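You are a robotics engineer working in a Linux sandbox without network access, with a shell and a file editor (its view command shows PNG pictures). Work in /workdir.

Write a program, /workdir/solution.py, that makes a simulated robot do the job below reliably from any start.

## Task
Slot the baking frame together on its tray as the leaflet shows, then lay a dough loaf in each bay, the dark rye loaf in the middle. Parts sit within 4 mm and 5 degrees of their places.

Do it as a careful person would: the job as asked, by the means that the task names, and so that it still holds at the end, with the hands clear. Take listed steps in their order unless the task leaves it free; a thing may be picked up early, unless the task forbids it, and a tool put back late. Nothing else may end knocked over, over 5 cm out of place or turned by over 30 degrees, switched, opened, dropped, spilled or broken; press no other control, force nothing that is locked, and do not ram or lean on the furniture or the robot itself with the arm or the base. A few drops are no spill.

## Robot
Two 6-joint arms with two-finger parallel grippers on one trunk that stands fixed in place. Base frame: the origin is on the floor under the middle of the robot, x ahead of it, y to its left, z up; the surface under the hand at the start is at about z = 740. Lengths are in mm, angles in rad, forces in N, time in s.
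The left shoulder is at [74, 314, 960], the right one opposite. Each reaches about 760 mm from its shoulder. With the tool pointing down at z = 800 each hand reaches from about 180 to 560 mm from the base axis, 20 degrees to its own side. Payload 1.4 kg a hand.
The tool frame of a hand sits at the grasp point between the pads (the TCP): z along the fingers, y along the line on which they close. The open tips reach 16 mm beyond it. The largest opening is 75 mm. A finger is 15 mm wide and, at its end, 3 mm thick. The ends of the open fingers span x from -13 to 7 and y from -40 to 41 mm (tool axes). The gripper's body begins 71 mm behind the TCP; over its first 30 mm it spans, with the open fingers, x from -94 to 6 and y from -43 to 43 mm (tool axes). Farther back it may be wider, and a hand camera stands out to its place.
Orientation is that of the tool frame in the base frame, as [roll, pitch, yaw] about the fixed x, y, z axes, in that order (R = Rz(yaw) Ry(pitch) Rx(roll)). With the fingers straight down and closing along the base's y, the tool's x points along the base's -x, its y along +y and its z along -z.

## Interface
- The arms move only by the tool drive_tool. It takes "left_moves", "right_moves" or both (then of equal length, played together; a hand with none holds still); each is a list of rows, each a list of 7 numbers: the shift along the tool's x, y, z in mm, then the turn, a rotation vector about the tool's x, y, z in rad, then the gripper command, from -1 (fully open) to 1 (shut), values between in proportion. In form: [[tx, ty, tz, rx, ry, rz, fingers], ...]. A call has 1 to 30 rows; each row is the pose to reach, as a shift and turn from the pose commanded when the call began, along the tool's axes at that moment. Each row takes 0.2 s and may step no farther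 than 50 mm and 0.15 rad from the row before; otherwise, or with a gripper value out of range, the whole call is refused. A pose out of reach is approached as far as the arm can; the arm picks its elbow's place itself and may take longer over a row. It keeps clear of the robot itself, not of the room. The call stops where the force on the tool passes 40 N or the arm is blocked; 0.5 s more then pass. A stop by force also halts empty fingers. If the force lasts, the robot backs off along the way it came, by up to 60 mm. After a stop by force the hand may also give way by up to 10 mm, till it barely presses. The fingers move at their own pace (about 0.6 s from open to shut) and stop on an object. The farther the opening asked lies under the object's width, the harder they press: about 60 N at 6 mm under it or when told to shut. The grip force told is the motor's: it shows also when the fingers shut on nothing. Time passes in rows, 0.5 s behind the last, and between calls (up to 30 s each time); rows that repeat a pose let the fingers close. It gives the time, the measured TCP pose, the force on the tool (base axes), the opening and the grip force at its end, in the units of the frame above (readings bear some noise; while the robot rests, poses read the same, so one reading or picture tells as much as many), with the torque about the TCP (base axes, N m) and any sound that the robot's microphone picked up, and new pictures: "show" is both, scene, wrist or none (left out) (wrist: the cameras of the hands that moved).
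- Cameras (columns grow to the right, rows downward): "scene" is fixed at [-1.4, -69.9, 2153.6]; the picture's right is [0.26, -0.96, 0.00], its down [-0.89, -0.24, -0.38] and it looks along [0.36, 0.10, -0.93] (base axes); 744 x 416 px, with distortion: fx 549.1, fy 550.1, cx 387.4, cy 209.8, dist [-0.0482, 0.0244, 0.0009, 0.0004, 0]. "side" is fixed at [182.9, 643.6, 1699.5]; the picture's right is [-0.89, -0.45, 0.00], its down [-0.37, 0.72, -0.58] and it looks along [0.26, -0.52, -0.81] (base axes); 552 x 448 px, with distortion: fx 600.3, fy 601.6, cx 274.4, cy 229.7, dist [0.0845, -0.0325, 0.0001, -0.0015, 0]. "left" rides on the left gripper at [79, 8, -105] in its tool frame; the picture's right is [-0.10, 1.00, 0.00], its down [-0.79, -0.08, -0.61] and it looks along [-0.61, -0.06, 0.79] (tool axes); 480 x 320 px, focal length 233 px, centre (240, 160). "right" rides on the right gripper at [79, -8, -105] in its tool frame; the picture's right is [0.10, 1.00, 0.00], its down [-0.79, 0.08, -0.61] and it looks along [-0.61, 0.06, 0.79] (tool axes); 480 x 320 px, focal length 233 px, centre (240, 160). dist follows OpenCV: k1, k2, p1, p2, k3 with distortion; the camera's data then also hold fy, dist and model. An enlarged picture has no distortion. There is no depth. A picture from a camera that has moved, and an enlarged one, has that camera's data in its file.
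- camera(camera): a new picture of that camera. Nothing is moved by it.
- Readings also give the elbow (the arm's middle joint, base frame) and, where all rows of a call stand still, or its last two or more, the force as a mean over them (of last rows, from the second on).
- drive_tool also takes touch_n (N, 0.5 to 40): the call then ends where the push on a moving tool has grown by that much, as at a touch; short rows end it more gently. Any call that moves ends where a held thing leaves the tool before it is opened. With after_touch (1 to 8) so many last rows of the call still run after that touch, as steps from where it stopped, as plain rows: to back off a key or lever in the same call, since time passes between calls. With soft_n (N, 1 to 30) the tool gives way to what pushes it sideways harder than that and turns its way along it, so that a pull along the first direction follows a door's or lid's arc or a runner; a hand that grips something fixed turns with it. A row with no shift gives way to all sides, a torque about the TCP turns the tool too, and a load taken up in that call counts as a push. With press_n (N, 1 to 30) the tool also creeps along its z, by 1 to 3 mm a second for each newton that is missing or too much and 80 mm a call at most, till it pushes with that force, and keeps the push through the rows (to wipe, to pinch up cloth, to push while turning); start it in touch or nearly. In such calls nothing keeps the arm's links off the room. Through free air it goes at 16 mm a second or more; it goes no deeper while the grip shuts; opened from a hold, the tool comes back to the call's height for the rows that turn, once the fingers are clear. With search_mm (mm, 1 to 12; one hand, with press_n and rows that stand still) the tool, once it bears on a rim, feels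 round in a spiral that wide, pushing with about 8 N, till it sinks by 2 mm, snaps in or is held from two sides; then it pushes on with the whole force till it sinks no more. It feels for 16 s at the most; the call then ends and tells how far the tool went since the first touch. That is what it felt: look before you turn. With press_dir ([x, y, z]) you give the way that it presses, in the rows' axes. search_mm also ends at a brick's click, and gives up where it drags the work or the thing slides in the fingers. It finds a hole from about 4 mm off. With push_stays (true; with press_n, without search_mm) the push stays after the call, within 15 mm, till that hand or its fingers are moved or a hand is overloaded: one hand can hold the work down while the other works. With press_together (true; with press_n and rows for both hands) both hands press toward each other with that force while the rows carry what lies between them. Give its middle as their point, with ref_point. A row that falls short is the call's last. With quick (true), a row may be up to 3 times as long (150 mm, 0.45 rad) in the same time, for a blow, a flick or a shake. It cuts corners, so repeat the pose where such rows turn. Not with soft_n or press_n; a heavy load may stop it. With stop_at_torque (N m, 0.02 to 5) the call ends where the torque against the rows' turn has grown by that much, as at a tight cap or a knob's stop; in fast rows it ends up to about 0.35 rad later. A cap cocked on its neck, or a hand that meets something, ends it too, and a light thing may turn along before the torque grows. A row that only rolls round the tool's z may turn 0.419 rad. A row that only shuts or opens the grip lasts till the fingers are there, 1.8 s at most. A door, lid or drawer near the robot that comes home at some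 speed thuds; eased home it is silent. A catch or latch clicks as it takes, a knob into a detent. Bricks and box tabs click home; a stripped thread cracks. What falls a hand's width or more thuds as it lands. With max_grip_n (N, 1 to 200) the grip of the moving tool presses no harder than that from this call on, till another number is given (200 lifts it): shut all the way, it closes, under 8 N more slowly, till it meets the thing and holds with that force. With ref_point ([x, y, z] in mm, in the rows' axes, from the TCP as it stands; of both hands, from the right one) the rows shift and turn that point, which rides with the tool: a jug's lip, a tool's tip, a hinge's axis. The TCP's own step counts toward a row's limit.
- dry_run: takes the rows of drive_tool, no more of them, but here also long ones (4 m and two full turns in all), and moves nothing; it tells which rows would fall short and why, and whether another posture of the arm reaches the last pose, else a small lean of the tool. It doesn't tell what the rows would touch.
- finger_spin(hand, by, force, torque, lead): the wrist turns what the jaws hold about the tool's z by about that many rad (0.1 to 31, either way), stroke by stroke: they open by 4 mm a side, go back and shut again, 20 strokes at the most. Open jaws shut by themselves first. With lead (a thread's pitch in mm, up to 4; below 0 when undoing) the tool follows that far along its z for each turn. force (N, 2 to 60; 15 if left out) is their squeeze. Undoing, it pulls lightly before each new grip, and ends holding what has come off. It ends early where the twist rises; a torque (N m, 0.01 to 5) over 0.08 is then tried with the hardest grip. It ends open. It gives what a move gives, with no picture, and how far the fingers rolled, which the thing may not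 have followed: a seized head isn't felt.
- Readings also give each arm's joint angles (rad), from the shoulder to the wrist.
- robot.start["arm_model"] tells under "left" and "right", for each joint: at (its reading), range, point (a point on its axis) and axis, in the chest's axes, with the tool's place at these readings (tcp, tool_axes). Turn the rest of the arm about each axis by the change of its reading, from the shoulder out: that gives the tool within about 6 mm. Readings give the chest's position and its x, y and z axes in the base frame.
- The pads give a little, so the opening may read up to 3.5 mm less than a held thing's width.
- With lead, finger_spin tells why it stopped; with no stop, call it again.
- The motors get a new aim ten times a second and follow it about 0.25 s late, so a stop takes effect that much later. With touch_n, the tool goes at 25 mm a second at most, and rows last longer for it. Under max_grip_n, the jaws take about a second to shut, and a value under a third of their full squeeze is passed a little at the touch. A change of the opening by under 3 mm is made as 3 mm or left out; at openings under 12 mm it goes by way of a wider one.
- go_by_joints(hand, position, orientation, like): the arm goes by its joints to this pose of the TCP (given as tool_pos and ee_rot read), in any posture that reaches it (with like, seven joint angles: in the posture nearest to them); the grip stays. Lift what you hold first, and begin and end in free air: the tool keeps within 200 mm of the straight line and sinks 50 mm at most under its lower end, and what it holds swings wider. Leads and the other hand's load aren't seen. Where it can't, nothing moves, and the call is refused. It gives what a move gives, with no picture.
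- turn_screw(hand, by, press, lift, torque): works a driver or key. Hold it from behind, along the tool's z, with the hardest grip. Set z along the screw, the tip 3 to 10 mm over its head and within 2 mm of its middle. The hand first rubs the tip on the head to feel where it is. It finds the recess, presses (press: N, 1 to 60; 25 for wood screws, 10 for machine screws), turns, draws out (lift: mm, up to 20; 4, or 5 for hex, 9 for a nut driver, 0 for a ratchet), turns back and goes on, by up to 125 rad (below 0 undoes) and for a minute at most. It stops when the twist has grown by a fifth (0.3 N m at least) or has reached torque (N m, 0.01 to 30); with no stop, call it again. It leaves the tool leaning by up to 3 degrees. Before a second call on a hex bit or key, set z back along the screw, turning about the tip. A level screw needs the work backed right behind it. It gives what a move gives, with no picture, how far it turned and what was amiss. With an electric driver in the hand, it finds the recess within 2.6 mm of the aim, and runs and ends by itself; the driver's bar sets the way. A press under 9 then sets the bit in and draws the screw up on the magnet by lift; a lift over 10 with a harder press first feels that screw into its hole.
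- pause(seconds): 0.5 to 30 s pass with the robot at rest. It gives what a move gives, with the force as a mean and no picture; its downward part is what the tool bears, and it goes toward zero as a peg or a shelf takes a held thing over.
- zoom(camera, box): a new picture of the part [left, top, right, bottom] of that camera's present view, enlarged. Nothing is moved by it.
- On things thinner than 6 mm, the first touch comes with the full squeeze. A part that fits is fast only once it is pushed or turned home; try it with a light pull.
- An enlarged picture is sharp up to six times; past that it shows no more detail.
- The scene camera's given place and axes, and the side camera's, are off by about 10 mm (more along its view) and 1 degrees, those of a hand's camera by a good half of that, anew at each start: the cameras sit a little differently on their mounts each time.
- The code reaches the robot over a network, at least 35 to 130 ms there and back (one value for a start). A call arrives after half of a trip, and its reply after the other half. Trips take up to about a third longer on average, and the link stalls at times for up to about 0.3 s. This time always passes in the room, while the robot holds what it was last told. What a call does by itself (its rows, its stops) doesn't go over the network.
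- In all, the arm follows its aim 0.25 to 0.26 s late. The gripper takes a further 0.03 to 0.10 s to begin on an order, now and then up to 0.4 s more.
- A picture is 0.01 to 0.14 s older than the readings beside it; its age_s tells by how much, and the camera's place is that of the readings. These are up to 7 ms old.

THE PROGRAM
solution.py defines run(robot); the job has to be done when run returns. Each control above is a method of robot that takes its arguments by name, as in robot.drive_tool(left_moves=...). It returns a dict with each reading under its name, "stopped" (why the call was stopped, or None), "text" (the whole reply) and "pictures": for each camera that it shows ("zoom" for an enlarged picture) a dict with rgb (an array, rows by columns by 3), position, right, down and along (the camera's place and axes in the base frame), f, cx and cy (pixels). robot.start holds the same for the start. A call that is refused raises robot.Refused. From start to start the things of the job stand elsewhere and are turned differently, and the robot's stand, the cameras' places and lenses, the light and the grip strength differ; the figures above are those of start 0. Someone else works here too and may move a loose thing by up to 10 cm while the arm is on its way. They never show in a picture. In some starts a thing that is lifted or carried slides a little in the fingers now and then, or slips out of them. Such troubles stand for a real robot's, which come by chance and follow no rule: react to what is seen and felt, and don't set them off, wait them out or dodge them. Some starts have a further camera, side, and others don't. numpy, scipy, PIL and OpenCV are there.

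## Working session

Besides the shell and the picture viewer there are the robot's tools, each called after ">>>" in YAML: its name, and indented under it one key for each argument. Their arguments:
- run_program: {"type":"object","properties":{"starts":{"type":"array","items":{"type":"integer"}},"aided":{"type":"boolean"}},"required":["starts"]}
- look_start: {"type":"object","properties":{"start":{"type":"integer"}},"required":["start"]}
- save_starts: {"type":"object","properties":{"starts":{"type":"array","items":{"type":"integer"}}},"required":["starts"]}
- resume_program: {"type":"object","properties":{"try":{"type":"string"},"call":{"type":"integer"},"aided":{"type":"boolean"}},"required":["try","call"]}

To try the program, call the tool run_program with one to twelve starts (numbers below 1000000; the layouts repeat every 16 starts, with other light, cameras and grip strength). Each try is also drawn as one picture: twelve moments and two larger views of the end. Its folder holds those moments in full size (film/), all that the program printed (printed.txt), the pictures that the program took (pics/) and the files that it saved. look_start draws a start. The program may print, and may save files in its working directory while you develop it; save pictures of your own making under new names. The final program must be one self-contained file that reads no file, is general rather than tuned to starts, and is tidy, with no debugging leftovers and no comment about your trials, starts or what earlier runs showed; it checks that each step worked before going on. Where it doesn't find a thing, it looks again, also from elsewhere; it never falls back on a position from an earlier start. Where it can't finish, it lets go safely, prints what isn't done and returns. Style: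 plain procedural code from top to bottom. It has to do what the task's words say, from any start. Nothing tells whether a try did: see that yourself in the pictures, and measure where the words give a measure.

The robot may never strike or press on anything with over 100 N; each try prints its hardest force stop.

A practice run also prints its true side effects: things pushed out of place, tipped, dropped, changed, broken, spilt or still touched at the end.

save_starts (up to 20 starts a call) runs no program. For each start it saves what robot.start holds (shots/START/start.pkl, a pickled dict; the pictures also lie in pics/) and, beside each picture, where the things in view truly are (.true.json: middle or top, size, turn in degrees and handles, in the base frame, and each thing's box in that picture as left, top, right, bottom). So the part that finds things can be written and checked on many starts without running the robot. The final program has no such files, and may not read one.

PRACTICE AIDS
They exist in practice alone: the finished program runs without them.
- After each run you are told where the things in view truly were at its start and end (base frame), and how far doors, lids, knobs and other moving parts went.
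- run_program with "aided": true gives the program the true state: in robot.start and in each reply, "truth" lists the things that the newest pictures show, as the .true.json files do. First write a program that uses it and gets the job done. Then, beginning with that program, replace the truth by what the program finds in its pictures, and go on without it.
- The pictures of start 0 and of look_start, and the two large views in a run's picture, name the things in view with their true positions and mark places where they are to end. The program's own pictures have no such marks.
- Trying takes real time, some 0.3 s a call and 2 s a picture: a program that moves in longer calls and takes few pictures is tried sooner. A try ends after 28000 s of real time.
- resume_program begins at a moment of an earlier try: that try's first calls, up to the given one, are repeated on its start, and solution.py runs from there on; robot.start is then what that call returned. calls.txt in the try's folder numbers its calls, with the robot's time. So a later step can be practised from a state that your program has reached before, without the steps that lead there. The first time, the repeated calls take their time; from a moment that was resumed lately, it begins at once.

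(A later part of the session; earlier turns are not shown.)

```bash
cd /workdir && cp -r dev dev_bak_1305 && cat dev/p2.py dev/p3.py
```

```text
# ---------------------------------------------------------------- pictures

def colour_cast(pictures):
    """Gains that make the pale table top grey in these pictures of one camera."""
    table = box(np.arange(250, 720, 8), np.arange(-480, 480, 8), (TABLE,))
    samples = []
    for picture in pictures:
        view = make_view(picture, node(camera_pose(picture), None, gains=np.ones(3)))
        pixels, depth = project(view, table)
        samples.append(read_pixels(view["image"], pixels)[in_picture(view, pixels) & (depth > 25)] + 1)
    samples = np.vstack(samples + [np.full((1, 3), 250.0)])
    samples = samples[samples.max(1) < 254]
    samples = samples[samples.min(1) >= np.percentile(samples.min(1), 65)]
    return np.median(samples.mean(1, keepdims=True) / samples, 0)


def camera_pose(picture):
    axes = np.array([picture["right"], picture["down"], picture["along"]]).T
    return frame(picture["position"], Rotation.from_matrix(axes).as_matrix())


def make_view(picture, camera, screens=()):
    """A picture with the node of its camera, and the robot's own blocks that may hide things in it."""
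    image = cv2.GaussianBlur(picture["rgb"].astype(np.float32), (0, 0), 0.7) * camera["gains"].astype(np.float32)
    return dict(image=image, camera=camera, f=picture["f"], screens=list(screens),
                centre=np.array([picture["cx"], picture["cy"]]) - 0.5)


def project(view, points):
    P = apply(inverse(placed(view["camera"])), points)
    return P[..., :2] / np.maximum(P[..., 2:], 1.0) * view["f"] + view["centre"], P[..., 2]


def in_picture(view, pixels, margin=4):
    size = np.array(view["image"].shape[1::-1])
    return np.all((pixels >= margin) & (pixels <= size - 1 - margin), -1)


def read_pixels(image, pixels):
    grid = np.ascontiguousarray(pixels.reshape(pixels.shape[0], -1, 2), np.float32)
    values = cv2.remap(image, grid, None, cv2.INTER_LINEAR, borderMode=cv2.BORDER_REPLICATE)
    return values.reshape(pixels.shape[:-1] + image.shape[2:])


def ramp(x, zero, one):
    return np.clip((x - zero) / (one - zero), 0, 1)


def warmth(rgb):
    return np.log((rgb[..., 0] + 12) / (rgb[..., 2] + 12))


def yellowness(rgb):
    return np.log((rgb[..., 1] + 12) ** 2 / ((rgb[..., 0] + 12) * (rgb[..., 2] + 12)))


def brightness(rgb):
    return np.log(rgb[..., 0] + rgb[..., 1] + rgb[..., 2] + 30)


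def likeness(colour, rgb):
    """Grows by about one from the surroundings to a thing of that colour."""
    if colour == "dark":
        return -brightness(rgb) - 0.5 * ramp(warmth(rgb), 0.15, 0.5)
    if colour == "tray":  # scaled down, so that the edges of shadows count for little
        return -0.45 * np.maximum(brightness(rgb), 5.0) - 0.2 * ramp(warmth(rgb), 0.15, 0.5)
    if colour == "white":
        pale = ramp(warmth(rgb), 0.05, 0.17) * ramp(warmth(rgb), 0.54, 0.38)
        return pale * (0.55 + 0.55 * ramp(yellowness(rgb), 0.02, 0.08)) + 0.5 * np.minimum(brightness(rgb) - 5.7, 0)
    if colour == "rye":
        return ramp(warmth(rgb), 0.15, 0.42) * ramp(yellowness(rgb), 0.1, 0.04) * 1.3 * np.log(270 / (rgb[..., 0] + 12))
    if colour == "plank":
        return ramp(warmth(rgb), 0.08, 0.3)
    return ramp(warmth(rgb), 0.15, 0.5) * ramp(rgb[..., 0], 12, 32)


def hidden(points, eye, blocks):
    """Which points have one of the blocks between them and the eye."""
    result = np.zeros(len(points), bool)
    rays = eye - points
    for block, normals, offsets in zip(blocks, *faces_of(blocks)):
        middle = block.mean(0)
        near = np.linalg.norm(np.cross(unit(rays), eye - middle), axis=1) < np.linalg.norm(block - middle, axis=1).max()
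        which = np.flatnonzero(near & ~result)
        rate = rays[which] @ normals.T + 1e-9
        cut = (offsets - points[which] @ normals.T) / rate
        result[which] = np.where(rate < 0, cut, 0).max(1, initial=0) < np.where(rate > 0, cut, 1).min(1, initial=1)
    return result


def blocks_of(things):
    return [b for thing in things for b in apply(placed(thing), thing["shape"]["blocks"])]


def visible_edges(view, thing, blocks):
    """Edge samples of a thing in a view: points on it, their outward image normals, and which are outline."""
    T, eye = placed(thing), placed(view["camera"])[:3, 3]
    local_eye = apply(inverse(T), eye)
    shape = thing["shape"]
    points, along, first, second = (shape["edges"] if "edges" in shape else hull_outline(shape["hull"], local_eye)).swapaxes(0, 1)
    sight = unit(local_eye - points)
    facing = np.stack([np.sum(first * sight, 1), np.sum(second * sight, 1)])
    outline = facing.min(0) < 0.03
    pixels, depth = project(view, apply(T, points))
    keep = (facing.max(0) > 0) & (depth > 25) & in_picture(view, pixels)
    if shape["colour"] != "wood":
        keep &= facing.min(0) <= 0
    else:
        keep &= (facing.min(0) <= 0) | (facing.min(0) > 0.12)
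    keep[keep] = ~hidden(apply(T, (points + 0.4 * (first + second) + 1.5 * sight)[keep]), eye, blocks)
    tangent = project(view, apply(T, points + along))[0] - pixels
    normals = unit(tangent[:, ::-1] * (1, -1))
    outward = project(view, apply(T, points + 0.5 * (first + second)))[0] - pixels
    normals *= np.where(np.sum(normals * outward, 1) < 0, -1, 1)[:, None]
    weight = np.minimum(1, np.linalg.norm(tangent, axis=1) / 2)
    worth = weight * (3 - 2 * abs(along[:, 0]) if shape["colour"] == "wood" else 1)
    slack = np.clip(shape.get("rough", 0) * view["f"] / np.linalg.norm(local_eye), 1, 3)
    return dict(view=view, thing=thing, points=points[keep], normals=normals[keep], outline=outline[keep],
                weight=weight[keep] * shape.get("trust", 1), worth=worth[keep], slack=slack)


def sightings(views, things, others):
    """The edges of the things in each of the views; the others only hide them."""
    blocks = blocks_of(things + others)
    found = [visible_edges(v, t, np.array(blocks + v["screens"]).reshape(-1, 8, 3)) for v in views for t in things]
    return [s for s in found if len(s["points"]) >= 3]


def pixel_rates(seen, free):
    """Pixels of the edge samples, and how they move with a nudge of each free node."""
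    view = seen["view"]
    X = apply(placed(seen["thing"]), seen["points"])
    pixels, depth = project(view, X)
    axes = placed(view["camera"])[:3, :3].T
    rate = (view["f"] * axes[:2] - (pixels - view["centre"])[..., None] * axes[2]) / np.maximum(depth, 1)[:, None, None]
    J = np.zeros((len(X), 2, 6 * len(free)))
    for k, n in enumerate(free):
        sign = any(n is m for m in lineage(seen["thing"])) - any(n is m for m in lineage(view["camera"]))
        if sign:
            T = placed(n)
            J[..., 6 * k:6 * k + 3] = sign * rate @ T[:3, :3]
            J[..., 6 * k + 3:6 * k + 6] = sign * np.cross((X - T[:3, 3])[:, None], rate) @ T[:3, :3]
    return pixels, J


def match_edges(seen, pixels, reach):
    """For each sample, how far along its normal the picture's edge lies, and how clear that edge is."""
    normals, colour = seen["normals"], seen["thing"]["shape"]["colour"]
    steps = np.arange(-reach - 3, reach + 3.1, 0.5)
    line = pixels[:, None] + normals[:, None] * steps[:, None]
    tangent = (normals[:, ::-1] * (1, -1))[:, None]
    profile = sum(read_pixels(seen["view"]["image"], line + k * tangent) for k in (-1.5, 0, 1.5)) / 3
    slope = np.linalg.norm(profile[:, 6:-4] - profile[:, 4:-6], axis=2) / (profile[:, 5:-5].mean((1, 2))[:, None] + 40)
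    like = likeness(colour, profile)
    inside, outside = like[:, 1:-11], like[:, 11:-1]
    gate = ramp(inside - outside, 0.1, 0.4) * seen["outline"][:, None]
    if colour in LOAVES:
        warm = warmth(profile)
        slope = np.hypot(0.7 * slope, 1.7 * (warm[:, 6:-4] - warm[:, 4:-6]))
        gate = np.maximum(gate, ramp(warm[:, 1:-11] - warm[:, 11:-1], 0.05, 0.15) * ramp(warm[:, 11:-1], 0.4, 0.25))
    coloured = np.where(seen["outline"][:, None], inside, np.minimum(inside, outside))
    gate = np.maximum(gate, 0.4 * ramp(coloured, 0.5, 0.8))
    before, here, after = slope[:, :-2], slope[:, 1:-1], slope[:, 2:]
    clear = gate * ramp(here, 0.025, 0.09) * ((here >= before) & (here > after))
    best = np.argmax(clear * np.sqrt(here) * np.exp(-0.7 * (steps[6:-6] / reach) ** 2), 1)
    before, here, after, clear = (a[np.arange(len(best)), best] for a in (before, here, after, clear))
    return steps[6:-6][best] + 0.25 * np.clip((after - before) / np.maximum(2 * here - before - after, 1e-6), -1, 1), clear


def joint_cov(free):
    cov = np.zeros((6 * len(free), 6 * len(free)))
    for k, n in enumerate(free):
        cov[6 * k:6 * k + 6, 6 * k:6 * k + 6] = n["cov"]
    return cov


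def coarse_fit(views, things, others, free, offset):
    """Searches the free nodes' uncertainty for the poses whose outlines best part the colours."""
    rng = np.random.default_rng(0)
    root = np.linalg.cholesky(joint_cov(free))
    terms = []
    for seen in sightings(views, things, others):
        pixels, J = pixel_rates(seen, free)
        pick = np.flatnonzero(seen["outline"])
        pick = pick[::1 + len(pick) // 60]
        if len(pick) and J.any():
            like = likeness(seen["thing"]["shape"]["colour"], seen["view"]["image"]).astype(np.float32)
            weight = seen["worth"][pick] * np.sqrt(seen["outline"].sum() / len(pick))
            terms.append((like, pixels[pick], seen["normals"][pick], J[pick] @ root, weight))
    centre = -np.linalg.solve(root, offset)
    best = np.stack([centre, 0 * centre])
    for count, width, gap in ((3000, 1.3, 6), (1200, 0.5, 5), (900, 0.25, 3.5), (700, 0.12, 2.5), (500, 0.05, 2)):
        trials = np.vstack([best, best[rng.integers(len(best), size=count)] + width * rng.normal(size=(count, len(root)))])
        score = -0.5 * np.sum((trials - centre) ** 2, 1)
        for like, pixels, normals, J, weight in terms:
            moved = pixels + (trials @ J.reshape(-1, len(root)).T).reshape(len(trials), -1, 2)
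            drop = read_pixels(like, moved - gap * normals) - read_pixels(like, moved + gap * normals)
            score += np.clip(drop, -0.3, 0.8) @ weight
        best = trials[np.argsort(-score)[:count // 60]]
    return root @ best[0]


def fit(views, things, free, others=(), coarse=(), reaches=(5, 4, 3, 2, 2)):
    """Moves the free nodes so that the things' edges lie on the pictures' edges.

    Things and views get "shown" and "found": how much outline should be seen, and how much of it was.
    A thing's "matched" and "worst" are the shares that were found in its best and its worst view.
    Returns the covariance of the free nodes.
    """
    others, priors = list(others), [n["T"] for n in free]
    for _ in range(2 if coarse else 0):
        offset = np.concatenate([step_between(T, n["T"]) for c in coarse for T, n in zip(priors, free) if n is c])
        for n, step in zip(coarse, coarse_fit(views, things, others, coarse, offset).reshape(-1, 6)):
            n["T"] = nudge(n["T"], step)
    prior_info = np.linalg.inv(joint_cov(free))
    info = prior_info
    for reach in reaches:
        matches = []
        for seen in sightings(views, things, others):
            pixels = pixel_rates(seen, [])[0]
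            shift, clear = match_edges(seen, pixels, round(reach * seen["slack"]))
            matches.append((seen, pixels + seen["normals"] * shift[:, None], clear))
        for _ in range(3):
            info = prior_info.copy()
            pull = -prior_info @ np.array([step_between(T, n["T"]) for T, n in zip(priors, free)]).ravel()
            for seen, target, clear in matches:
                pixels, J = pixel_rates(seen, free)
                seen["miss"] = np.sum((target - pixels) * seen["normals"], 1)
                rows = np.einsum("nk,nkd->nd", seen["normals"], J)
                weight = seen["weight"] * clear ** 2 / (1 + (seen["miss"] / (0.35 * reach * seen["slack"])) ** 2) ** 1.5
                info += rows.T @ (rows * weight[:, None])
                pull += rows.T @ (weight * seen["miss"])
            for n, step in zip(free, np.linalg.solve(info, pull).reshape(-1, 6)):
                n["T"] = nudge(n["T"], step)
    for item in things + views:
        item.update(shown=0.0, found=0.0, matched=0.0, worst=1.0)
    for seen, _, clear in matches:
        thing, weight = seen["thing"], seen["worth"] * seen["outline"]
        found = weight @ ((clear > 0.2) & (abs(seen["miss"]) < 1.5 * seen["slack"]))
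        shown = max(found, weight.sum() * thing["shape"].get("showing", 1))
        thing["matched"] = max(thing["matched"], found / (shown + 5))
        thing["worst"] = min(thing["worst"], (found + 10) / (shown + 10))
        for item in (thing, seen["view"]):
            item.update(shown=item["shown"] + shown, found=item["found"] + found)
    DEBUG(views, matches)  #DEV
    return np.linalg.inv(info)


# ---------------------------------------------------------------- arm kinematics

JOINTS = [0, 1, 3, 4, 5, 6]
SQUARE = np.array([0, 0, 1, 1, 1, 0]) * np.pi / 2
AXES = np.eye(3)[[2, 1, 1, 1, 0, 2]]
TOOL_DOWN = np.diag([-1.0, 1.0, -1.0])

# How the joints trail their command at the usual load (N m), and how that grows with each N m beyond it.
USUAL_LOAD = np.array([0.0, 9.8, 4.6, 0.4, 0.07, 0.0])
DEAD_BAND = np.array([5.5, 24.0, 13.0, 10.0, 11.0, 9.5]) * 1e-3
BAND_GROWTH = np.array([0.0, 3.8, 1.0, 5.0, 15.0, 0.0]) * 1e-3
SAG = np.array([0.0, -2.5, -3.5, 0.0, 0.0, 0.0]) * 1e-3
SAG_GROWTH = np.array([0.0, -2.1, -1.2, 0.0, 0.0, 0.0]) * 1e-3
STIFFNESS = np.array([80.0, 80.0, 80.0, 10.0, 10.0, 10.0])
STEP_SCATTER = np.array([1.0, 3.5, 4.0, 1.6, 1.6, 2.0]) * 1e-3


def about(axis, point, angle):
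    R = turn(axis * angle)
    return frame(point - R @ point, R)


def arm_geometry(start, hand):
    """The arm in its square posture (upper arm up, forearm ahead, tool down), from which its angles are counted."""
    model = start["arm_model"][hand]
    T, points, signs = np.eye(4), [], []
    for j, square, usual in zip(JOINTS, SQUARE, AXES):
        axis, point = unit(np.array(model["axis"][j], float)), np.array(model["point"][j], float)
        points.append(apply(T, point))
        signs.append(np.sign(usual @ T[:3, :3] @ axis))
        T = T @ about(axis, point, square - model["at"][j])
    points, signs = np.array(points), np.array(signs)
    limits = np.sort((np.array(model["range"])[JOINTS] - SQUARE[:, None]) * signs[:, None], 1)
    chest = frame(start["chest position"], Rotation.from_matrix(np.array(start["chest axes"]).T).as_matrix())
    return dict(hand=hand, points=points, signs=signs, limits=limits, chest=chest,
                square_tool=frame(apply(T, model["tcp"]), TOOL_DOWN))


def links(arm, angles):
    """The tool's pose, and a point and the direction of each joint's axis."""
    T, points, axes = arm["chest"], [], []
    for axis, point, angle in zip(AXES, arm["points"], angles):
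        points.append(apply(T, point))
        axes.append(T[:3, :3] @ axis)
        T = T @ about(axis, point, angle)
    return T @ arm["square_tool"], np.array(points), np.array(axes)


def joint_rates(T, points, axes):
    """How the tool shifts and turns, in its own axes, with a turn about each axis."""
    return np.vstack([(np.cross(axes, T[:3, 3] - points) @ T[:3, :3]).T, (axes @ T[:3, :3]).T])


def levers(at, points, axes):
    """The torque about each joint, in N m, of one newton that hangs at that point."""
    return np.sum(np.cross(UP, at - points) * axes, 1) / 1000


def joint_loads(T, points, axes):
    """The torque of the arm's own weight about each joint, in N m."""
    weights = [(1, 10, points[1:3].mean(0)), (2, 10, points[2:4].mean(0)), (3, 4, points[4]),
               (5, 9, apply(T, (-35, 0, -110)))]
    return sum(weight * levers(at, points, axes) * (np.arange(6) <= link) for link, weight, at in weights)


def solve_angles(arm, poses):
    """Joint angles for one or many tool poses, and the room left to a joint's limit or a stretched elbow."""
    T = inverse(arm["chest"]) @ poses
    base, shoulder, elbow, wrist, swivel, roll = arm["points"]
    centre = apply(inverse(arm["square_tool"]), (roll[0], roll[1], swivel[2]))
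    W = T[..., :3, :3] @ centre + T[..., :3, 3] - base
    swing = np.arctan2(W[..., 1], W[..., 0])
    ahead = np.stack([np.cos(swing), np.sin(swing), 0 * swing], -1)
    aside = np.cross(UP, ahead)
    x, y, z = (T[..., :3, k] for k in range(3))
    pitch = np.arctan2(-np.sum(z * ahead, -1), -z[..., 2])
    sway = np.arcsin(np.clip(np.sum(z * aside, -1), -1, 1))
    spin = np.arctan2(-np.sum(x * aside, -1), np.sum(y * aside, -1))
    drop = wrist[2] - swivel[2]
    out = np.hypot(W[..., 0], W[..., 1]) + drop * np.sin(pitch) - (shoulder - base)[0]
    high = W[..., 2] + drop * np.cos(pitch) - (shoulder - base)[2]
    upper, fore = np.linalg.norm(elbow - shoulder), np.linalg.norm(wrist - elbow)
    stretch = (out ** 2 + high ** 2 - upper ** 2 - fore ** 2) / (2 * upper * fore)
    bend = np.arccos(np.clip(stretch, -1, 1))
    lift = np.arctan2(out, high) - np.arctan2(fore * np.sin(bend), upper + fore * np.cos(bend))
    fold = bend - np.arctan2(*(wrist - elbow)[[0, 2]])
    angles = np.stack([swing, lift, fold, pitch - lift - fold, sway, spin], -1)
    room = np.minimum(angles - arm["limits"][:, 0], arm["limits"][:, 1] - angles).min(-1)
    return angles, np.minimum(room, 0.5 * (bend - 0.3) - np.maximum(stretch - 1, 0))


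def read_angles(arm, reply):
    """The joint readings, refined by the finer reading of the tool's place."""
    angles = (np.array(reply[arm["hand"] + "_joint angles"])[JOINTS] - SQUARE) * arm["signs"]
    T, points, axes = links(arm, angles)
    J = np.cross(axes, T[:3, 3] - points).T
    return angles + J.T @ np.linalg.solve(J @ J.T + 150.0 ** 2 * np.eye(3), reply[arm["hand"] + "_tool_pos"] - T[:3, 3])


# ---------------------------------------------------------------- where the hand truly is

# The arm's errors: its stand (shift, turn), the tool (shift, turn), joint offsets, give under load, backlash.
ERROR_SPREAD = np.r_[[12, 12, 6], [0.012] * 3, [1] * 3, [0.004] * 3, [0.02] * 6, [0.001] * 3, [0.015] * 3, 0.0015]
TOOL_ERROR = slice(6, 12)


def error_rates(arm, angles):
    """The tool's pose as read at these angles, and how each of the arm's errors shifts and turns it."""
    T, points, axes = links(arm, angles)
    J = joint_rates(T, points, axes)
    stand = np.hstack([np.eye(6)[:, :3] @ T[:3, :3].T, joint_rates(T, np.tile(WORK_MIDDLE, (3, 1)), np.eye(3))])
    return T, np.hstack([stand, np.eye(6), J, J * joint_loads(T, points, axes), J @ arm["way"][:, None]])


def true_pose(arm, angles):
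    T, rates = error_rates(arm, angles)
    return nudge(T, rates @ arm["error"])


def angles_for(arm, pose):
    """The joint readings at which the tool truly has this pose, and the room left to the arm's limits."""
    angles, room = solve_angles(arm, pose)
    for _ in range(3):
        angles, room = solve_angles(arm, pose @ inverse(nudge(np.eye(4), error_rates(arm, angles)[1] @ arm["error"])))
    return angles, room


def expect_tool(arm):
    """Sets the tool's node to what the readings and the errors learnt so far tell."""
    rates = error_rates(arm, arm["angles"])[1]
    arm["tool"].update(T=true_pose(arm, arm["angles"]), cov=rates @ arm["error_cov"] @ rates.T + spread(0.25, 0.06))


def learn_errors(arm, seen_cov):
    """Takes the tool's node, as the pictures corrected it, into the arm's errors."""
    rates = error_rates(arm, arm["angles"])[1]
    gain = arm["error_cov"] @ rates.T @ np.linalg.inv(arm["tool"]["cov"])
    arm["error"] = arm["error"] + gain @ step_between(true_pose(arm, arm["angles"]), arm["tool"]["T"])
    arm["error_cov"] = arm["error_cov"] + gain @ (seen_cov - arm["tool"]["cov"]) @ gain.T


def make_arm(start, hand):
    arm = arm_geometry(start, hand)
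    angles, picture = read_angles(arm, start), start["pictures"][hand]
    tool = node(links(arm, angles)[0], None)
    camera = node(inverse(tool["T"]) @ camera_pose(picture), spread((4, 4, 8), 0.35), tool, gains=colour_cast([picture]))
    arm.update(angles=angles, command=angles, anchored=False, way=np.zeros(6), band=DEAD_BAND, sag=SAG, opening=OPEN,
               width=start[hand + "_grip_width"], error=0 * ERROR_SPREAD, error_cov=np.diag(ERROR_SPREAD ** 2),
               tool=tool, camera=camera, held=None, failed=[])
    return arm


def stand(arm):
    """What takes the arm's stand from where it is read to where the pictures have it."""
    return frame(arm["error"][:3]) @ about(arm["error"][3:6], WORK_MIDDLE, 1)


def foot(arm):
    """A point on the upright axis about which the arm swings."""
    return apply(stand(arm) @ arm["chest"], arm["points"][0])


def beam(arm):
    """The robot's own beam, on which the arms stand."""
    place = stand(arm) @ arm["chest"] @ frame((40, 0, -163))
    return node(place, None, shape=dict(size=np.array([240.0, 860.0, 60.0])))


def arm_blocks(arm):
    """Blocks that enclose the gripper, its camera and the arm's links."""
    blocks = list(apply(arm["tool"]["T"], np.vstack([gripper_blocks(arm["width"]), [HAND_CAMERA]])))
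    _, points, axes = links(arm, arm["angles"])
    points = apply(stand(arm), points)
    rod = apply(arm["tool"]["T"], [(80, 0, -115), (-20, 0, -140)])
    for a, b, r in ((*points[0:2], 40), (*points[1:3], 45), (*points[2:4], 55), (*points[3:5], 45), (*rod, 10)):
        along = unit(b - a)
        across = unit(np.cross(along, axes[1] + 0.01))
        blocks.append(a + box((-r, np.linalg.norm(b - a) + r), (-r, r), (-r, r)) @ [along, across, np.cross(along, across)])
    return blocks
```

```bash
cd /workdir && cat dev/p4.py; cat dev/dbg.py
```

```text
# ---------------------------------------------------------------- arm motion

def raised(T, height):
    return frame(UP * height) @ T


def backed(tool, height):
    """The tool drawn back along its fingers till it is that much higher."""
    return tool @ frame(UP * height / min(tool[2, 2], -0.5))


def tool_pose(x, y, z, heading, tilt=0.0, lean=0.0):
    """The tool pointing down, its camera behind; tilt swings the tips ahead, lean to the left."""
    return frame((x, y, z), turn(UP * heading) @ turn((lean, 0, 0)) @ turn((0, -tilt, 0)) @ TOOL_DOWN)


def take_readings(arm, reply):
    angles = read_angles(arm, reply)
    arm["error_cov"][TOOL_ERROR, TOOL_ERROR] += spread(0.4, 0.08) * min(1, 0.1 + 3 * abs(angles - arm["angles"]).max())
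    arm["way"] = np.where(abs(angles - arm["angles"]) > 0.002, np.sign(angles - arm["angles"]), arm["way"])
    arm.update(angles=angles, width=reply[arm["hand"] + "_grip_width"])
    expect_tool(arm)
    NOTE(arm, reply)  #DEV


def anchor(world, arm):
    """Commands the pose that the arm has, so that the rows which follow start from a known command."""
    T = links(arm, arm["angles"])[0]
    try:
        reply = world["robot"].go_by_joints(hand=arm["hand"], position=T[:3, 3].tolist(),
                                            orientation=Rotation.from_matrix(T[:3, :3]).as_euler("xyz").tolist(),
                                            like=np.insert(arm["angles"] * arm["signs"] + SQUARE, 2, 0).tolist())
    except world["robot"].Refused:
        return
    arm.update(command=arm["angles"], anchored=True)
    take_readings(arm, reply)


def drive(world, arm, moves, **options):
    """One call of drive_tool. Tells whether it ran to its end; if not, both arms forget their commands."""
    reply = world["robot"].drive_tool(**{arm["hand"] + "_moves": moves}, **options)
    take_readings(arm, reply)
    if reply["stopped"]: SAY("STOPPED " + reply["stopped"][:75])  #DEV
    if "out of reach" in reply["text"]: SAY("SHORT " + reply["text"].split("out of reach")[1][36:].split("\n")[0])  #DEV
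    trailing = abs(arm["command"] - arm["angles"]).max()
    if not reply["stopped"] and "out of reach" not in reply["text"] and trailing < 0.12:
        return True
    for halted in world["arms"]:
        take_readings(halted, reply)
        halted.update(command=halted["angles"], anchored=False)
    return False


def send(world, arm, commands):
    """Drives through a list of joint commands. Tells whether the arm went through all of them."""
    rows = [arm["command"]]
    for command in commands:
        step = step_between(links(arm, rows[-1])[0], links(arm, command)[0])
        count = 1 + int(max(np.linalg.norm(step[:3]) / 40, np.linalg.norm(step[3:]) / 0.12))
        rows += list(np.linspace(rows[-1], command, count + 1)[1:])
    fingers = float(1 - 2 * arm["opening"] / OPEN)
    for first in range(1, len(rows), 30):
        origin, batch = links(arm, arm["command"])[0], rows[first:first + 30]
        arm["command"] = batch[-1]
        if not drive(world, arm, [[*step_between(origin, links(arm, c)[0]).tolist(), fingers] for c in batch]):
            return False
    return True


def lead(arm, angles, way):
    """The command that brings the joints, turning that way, to these angles against friction and weight."""
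    T, points, axes = links(arm, angles)
    extra = abs(joint_loads(T, points, axes)) - USUAL_LOAD
    command = angles + arm["sag"] + SAG_GROWTH * extra + way * (arm["band"] + BAND_GROWTH * extra)
    if arm["held"]:
        command -= WEIGHT[arm["held"]["kind"]] * levers(apply(T, key_points(arm).mean(0)), points, axes) / STIFFNESS
    return np.clip(command, arm["limits"][:, 0] + 0.005, arm["limits"][:, 1] - 0.005)


def follow(world, arm, path, free=True):
    """Goes through a list of joint angles. Where the way is free, it learns how far the joints trail."""
    first = last = arm["angles"]
    way, commands = np.zeros(6), []
    for angles in path:
        way = np.where(abs(angles - last) > 1e-4, np.sign(angles - last), way)
        if not commands:
            commands.append(lead(arm, last, 0.8 * way))
        commands.append(lead(arm, angles, way))
        last = angles
    done = send(world, arm, commands + commands[-1:] * 2)
    if done and free and abs(last - arm["angles"]).max() < 0.025:
        short = np.clip(last - arm["angles"], -0.01, 0.01)
        short *= np.where(abs(arm["angles"] - first) < 0.002, 0.5, 0.25)
        arm["band"] = np.clip(arm["band"] + short * way, 0.4 * DEAD_BAND, 1.8 * DEAD_BAND)
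        arm["sag"] = np.clip(arm["sag"] + short * abs(way), SAG - DEAD_BAND, SAG + DEAD_BAND)
    return done


def eased(length, pace):
    """Shares of a way of that length, row by row, with a gentle start and end."""
    t = np.linspace(0, 1, 2 + int(1.5 * length / pace))[1:]
    return t * t * (3 - 2 * t)


def nearest_angles(arm, pose):
    """Like angles_for, but a pose at the limit of the arm's reach is moved toward the shoulder or away from it."""
    angles, room = angles_for(arm, pose)
    if room > 0.04:
        return angles, room
    outward = unit((pose[:3, 3] - foot(arm)) * (1, 1, 0))
    read = pose @ inverse(true_pose(arm, angles)) @ links(arm, angles)[0]
    angles, rooms = solve_angles(arm, np.array([frame(d * outward) for d in sorted(range(-50, 51), key=abs)]) @ read)
    best = np.minimum(rooms, 0.04).argmax()
    return angles[best], rooms[best]


def slide(world, arm, pose, pace=12, free=True):
    """Moves the tool to the pose in a straight line."""
    start = true_pose(arm, arm["angles"])
    step = step_between(start, pose)
    length = max(np.linalg.norm(step[:3]), 250 * np.linalg.norm(step[3:]))
    path = [nearest_angles(arm, nudge(start, share * step))[0] for share in eased(length, pace)]
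    return follow(world, arm, path, free)


def dip(world, arm, pose):
    """Lowers the held thing's foot a little way with the elbow at rest, whose jerks would throw it off its line."""
    T, points, axes = links(arm, arm["angles"])
    point = arm["held"]["T"][:3, 3]
    rates = joint_rates(frame(apply(T, point)), points, axes) * np.outer((1, 1, 1, 20, 20, 20), (1, 1, 0, 1, 1, 1))
    shift = apply(pose, point) - apply(arm["tool"]["T"], point)
    step = np.linalg.pinv(rates)[:, :3] @ shift
    return follow(world, arm, [arm["angles"] + share * step for share in eased(np.linalg.norm(shift), 4)], free=False)


def key_points(arm, scale=1.0):
    """In the tool's axes, the corners of what it holds, scaled about its middle, or else of its fingertips."""
    if not arm["held"]:
        return box((-20, 7), (-arm["opening"] / 2, arm["opening"] / 2), (-10, 16))
    points = corners(arm["held"], arm["held"]["T"])
    return points.mean(0) + scale * (points - points.mean(0))


def aim_points(arm):
    """The points by which the tool is steered. A loaf's place matters more than its turn."""
    return key_points(arm, 0.5 if arm["held"] and is_loaf(arm["held"]) else 1.0)


def miss(arm, pose, upward=0.3):
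    """How far the aim points are from where this pose has them; upward is the weight of their height."""
    points = aim_points(arm)
    return np.linalg.norm((apply(pose, points) - apply(arm["tool"]["T"], points)) * (1, 1, upward), axis=1).max()


def settle(world, arm, pose, within, upward=0.3, tries=7, free=True):
    """Nudges joints until the readings put the tool at the pose. The big joints move in jerks, so they are spared.

    Tells whether it is near the pose; from farther off it doesn't try, as something must be in the way.
    """
    choices = np.array(list(itertools.product((0, 1), repeat=6)))[1:]
    for attempt in range(tries):
        expect_tool(arm)
        if not within * (1 + 0.12 * attempt) < miss(arm, pose, upward) < 10:
            break
        T, points, axes = links(arm, arm["angles"])
        keys = aim_points(arm)
        rates = (np.cross(axes, apply(T, keys)[:, None] - points) * (1, 1, upward)).swapaxes(1, 2).reshape(-1, 6)
        wanted = ((apply(pose, keys) - apply(arm["tool"]["T"], keys)) * (1, 1, upward)).ravel()
        steps = np.array([np.linalg.solve(A.T @ A + 900 * np.eye(6), A.T @ wanted) for A in rates * choices[:, None]])
        costs = np.sum((steps @ rates.T - wanted) ** 2, 1) + choices @ np.sum((rates * STEP_SCATTER) ** 2, 0)
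        if not follow(world, arm, [arm["angles"] + steps[costs.argmin()]], free):
            return False
    return miss(arm, pose, upward) < 10


def work_top(world):
    return max([FRAME_TOP] + [corners(t)[:, 2].max() for t in world["things"] if not t["parent"]])


def hand_points(arm, pose):
    """The corners of the hand and its load."""
    return apply(pose, np.vstack([key_points(arm), gripper_blocks(arm["width"]).reshape(-1, 3), HAND_CAMERA]))


def over_beam(arm, pose):
    """How far the hand's points lie behind the beam's front, within its ends and under its top."""
    x, y, z = apply(inverse(beam(arm)["T"]), hand_points(arm, pose)).T
    front, end, top = corners(beam(arm), np.eye(4)).max(0)
    return front - x, end - abs(y), top - z


def keep_clear(world, arm, pose):
    """The pose, moved so that the hand and its load pass over the work and round the arm's foot and the beam."""
    pose = raised(pose, max(0, work_top(world) + (48 if arm["held"] else 28) - hand_points(arm, pose)[:, 2].min()))
    outward = unit((pose[:3, 3] - foot(arm)) * (1, 1, 0))
    ahead, aside = np.array([outward, np.cross(UP, outward)]) @ (hand_points(arm, pose) - foot(arm)).T
    pose = frame(outward * max(0, ((95 - ahead) * ramp(abs(aside), 110, 50)).max())) @ pose
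    behind, within, under = over_beam(arm, pose)
    push = (behind + 22) * ramp(within, -45, -20) * ramp(under, -55, -30)
    return frame((max(0, push.max()), 0, 0)) @ pose


def rise(world, arm):
    """Lifts the hand and its load clear of the work, after drawing them from under the beam. Tells whether it did."""
    behind, within, under = over_beam(arm, arm["tool"]["T"])
    caught = (behind > -6) & (within > -6) & (under > 0)
    if caught.any():
        ways = [(behind[caught].max() + 14, 0, 7), (0, SIDE[arm["hand"]] * (within[caught].max() + 14), 7)]
        if not slide(world, arm, frame(min(ways, key=np.linalg.norm)) @ arm["tool"]["T"], 5, free=False) and arm["held"]:
            return False
    pose = arm["tool"]["T"]
    for _ in range(3):
        short = (keep_clear(world, arm, arm["tool"]["T"]) - arm["tool"]["T"])[:3, 3]
        if np.linalg.norm(short) < 9:
            return True
        pose = frame(short) @ pose
        if not slide(world, arm, pose, free=False):
            if arm["held"]:
                return False
            pose = arm["tool"]["T"]
    return miss(arm, keep_clear(world, arm, arm["tool"]["T"]), 1) < 22


def travel(world, arm, pose, opening=None):
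    """Rises and goes across to the pose, or to above it, with the fingers taking a new opening."""
    for _ in range(1 if arm["held"] else 3):
        if not rise(world, arm):
            return False
        if not arm["anchored"]:
            anchor(world, arm)
        arm["opening"] = opening or arm["opening"]
        first, last = arm["angles"], nearest_angles(arm, keep_clear(world, arm, pose))[0]
        start, end = true_pose(arm, first)[:3, 3], true_pose(arm, last)[:3, 3]
        path = []
        for share in eased(max(np.linalg.norm(end - start), 250 * abs(last - first).max()), 32):
            curved = true_pose(arm, first + share * (last - first))
            straight = frame(start + share * (end - start), curved[:3, :3])
            angles, room = nearest_angles(arm, keep_clear(world, arm, straight))
            path.append(angles if room > 0 else nearest_angles(arm, keep_clear(world, arm, curved))[0])
        if follow(world, arm, path):
            return True
    return False


def set_fingers(world, arm, *openings, **options):
    """Takes the fingers through these openings with the arm at rest."""
    moves = []
    for before, opening in zip((arm["width"],) + openings, openings):
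        moves += [[0.0] * 6 + [float(1 - 2 * opening / OPEN)]] * min(7, 3 + int(abs(opening - before) / 8))
    arm["opening"] = openings[-1]
    drive(world, arm, moves, **options)


def park(world, arm):
    """Takes the arm aside, out of the other arm's way and of the fixed cameras' view."""
    side = SIDE[arm["hand"]]
    pose = tool_pose(170, side * 540, TABLE + 230, side * 40 * DEG)
    if miss(arm, pose) > 40:
        travel(world, arm, pose)
import pickle,sys,time
np.set_printoptions(suppress=True,linewidth=200,precision=2)
LAST={}
def DEBUG(views,matches): LAST['v']=views; LAST['m']=matches
def draw(view,matches=None,k=2):
    im=cv2.resize(np.clip(view['image'],0,255).astype(np.uint8)[:,:,::-1],None,fx=k,fy=k,interpolation=cv2.INTER_CUBIC).copy()
    for s,t,c in (matches if matches is not None else LAST['m']):
        if s['view'] is not view: continue
        p=(pixel_rates(s,[])[0]+.5)*k-.5
        for a,m,cc,o in zip(p,s['miss'],c,s['outline']):
            col=((0,255,0) if o else (255,255,0)) if cc>.2 and abs(m)<1.3 else ((0,0,255) if o else (255,0,255))
            cv2.circle(im,(int(round(a[0]*16)),int(round(a[1]*16))),12,col,-1,cv2.LINE_AA,4)
    return im
def sheet(ims,cols,path,w=None):
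    if w: ims=[cv2.resize(i,(w,int(i.shape[0]*w/i.shape[1])),interpolation=cv2.INTER_AREA) for i in ims]
    H=max(i.shape[0] for i in ims);W=max(i.shape[1] for i in ims);rows=(len(ims)+cols-1)//cols
    o=np.zeros((rows*H,cols*W,3),np.uint8)
    for k,i in enumerate(ims): o[k//cols*H:k//cols*H+i.shape[0],k%cols*W:k%cols*W+i.shape[1]]=i if i.ndim==3 else i[...,None]
    cv2.imwrite(path,o)
def fmt(T): return '(%.1f %.1f %.1f) yaw %.2f tilt %.1f %.1f'%(*T[:3,3],yaw_of(T)/DEG,T[2,0]/DEG,T[2,1]/DEG)
def fs(s): return '[%.1f %.1f %.1f | %.2f %.2f %.2f]'%(*s[:3],*(np.array(s[3:])/DEG))
CAND=[]
def desc(p):
    if p['cost']==np.inf: return 'X'
    T=p['take'];e=T[0,0]<0;T=T if e else HALF_TURN@T;a=Rotation.from_matrix(T[:3,:3]@TOOL_DOWN).as_euler('ZXY',degrees=True)
    return '%s%.0f(u%.0f t%.0f%s%s)'%(p['arm']['hand'][0].upper(),p['cost'],-T[0,3],-a[2],' l%.0f'%a[1] if abs(a[1])>1 else '',' s' if abs(a[0])>1 else '')

DEV=dict(n=0,calls=0,truth=None,t=0,log=None,moves=[],looks=[])
def SAY(t):
    if DEV['log']: DEV['log'].write('c%d %s\n'%(DEV['calls'],t));DEV['log'].flush()
def NOTE(arm,reply):
    DEV['moves'].append(dict(c=DEV['calls'],h=arm['hand'],cmd=arm['command'],q=arm['angles'],w=arm['width'],f=reply[arm['hand']+'_contact_force'],band=arm['band'],sag=arm['sag'],T=arm['tool']['T']))
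    for k in reply:
        if 'sound' in k and reply[k]: SAY('SOUND '+str(reply[k]))
def LOOKED(world,arm,views,moved):
    if not DEV['log'] or not views: return
    DEV['n']+=1;sheet([draw(v,k=1) for v in views],3,'l%03d.jpg'%DEV['calls'])
    t='  look '+' '.join('%d/%d'%(v['found'],v['shown']) for v in views)
    if arm: t+=' %s d%s'%(arm['hand'][0],fs(step_between(true_pose(arm,arm['angles']),arm['tool']['T'])))
    t+=''.join(' %s:%.2f'%(m['kind'][0],m['matched']) for m in moved)
    SAY(t)
    DEV['looks'].append(dict(c=DEV['calls'],truth=DEV['truth'],things=[(m['kind'],placed(m),m['parent'] is not None) for m in world['things']],cams=[placed(v['camera']) for v in views],gains=[v['camera'].get('gains',np.ones(3)) for v in views],screens=[np.array(v['screens'],np.float32) for v in views],tool=arm and arm['tool']['T']))
class Spy:
    def __init__(s,r): s.r=r;s.start=r.start;s.Refused=r.Refused
    def __getattr__(s,n):
        def f(**k):
            DEV['calls']+=1;r=getattr(s.r,n)(**k);DEV['t']=r.get('time_s',DEV['t'])
            if r.get('truth') and (n=='zoom' and k['camera']=='scene'): DEV['truth']=r['truth']
            return r
        return f
if 'run' in globals():
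    _run=run
    def run(robot):
        DEV['log']=open('log.txt','w');t=time.time()
        try: _run(Spy(robot))
        finally: pickle.dump((DEV['moves'],DEV['looks']),open('log.pkl','wb'));print('calls',DEV['calls'],'real %.0f'%(time.time()-t))

def SHOT(arm):
    p=apply(arm['tool']['T'],(0,0,20))+box((-110,110),(-110,110),(-60,60));vs=fixed_views(DEV['w'],p)+[hand_view(DEV['w'],arm)]
    sheet([draw(v,[],k=1) for v in vs],3,'s%03d.jpg'%DEV['calls'],400);SAY('shot w%.1f %s'%(arm['width'],fmt(arm['tool']['T'])));return True
```

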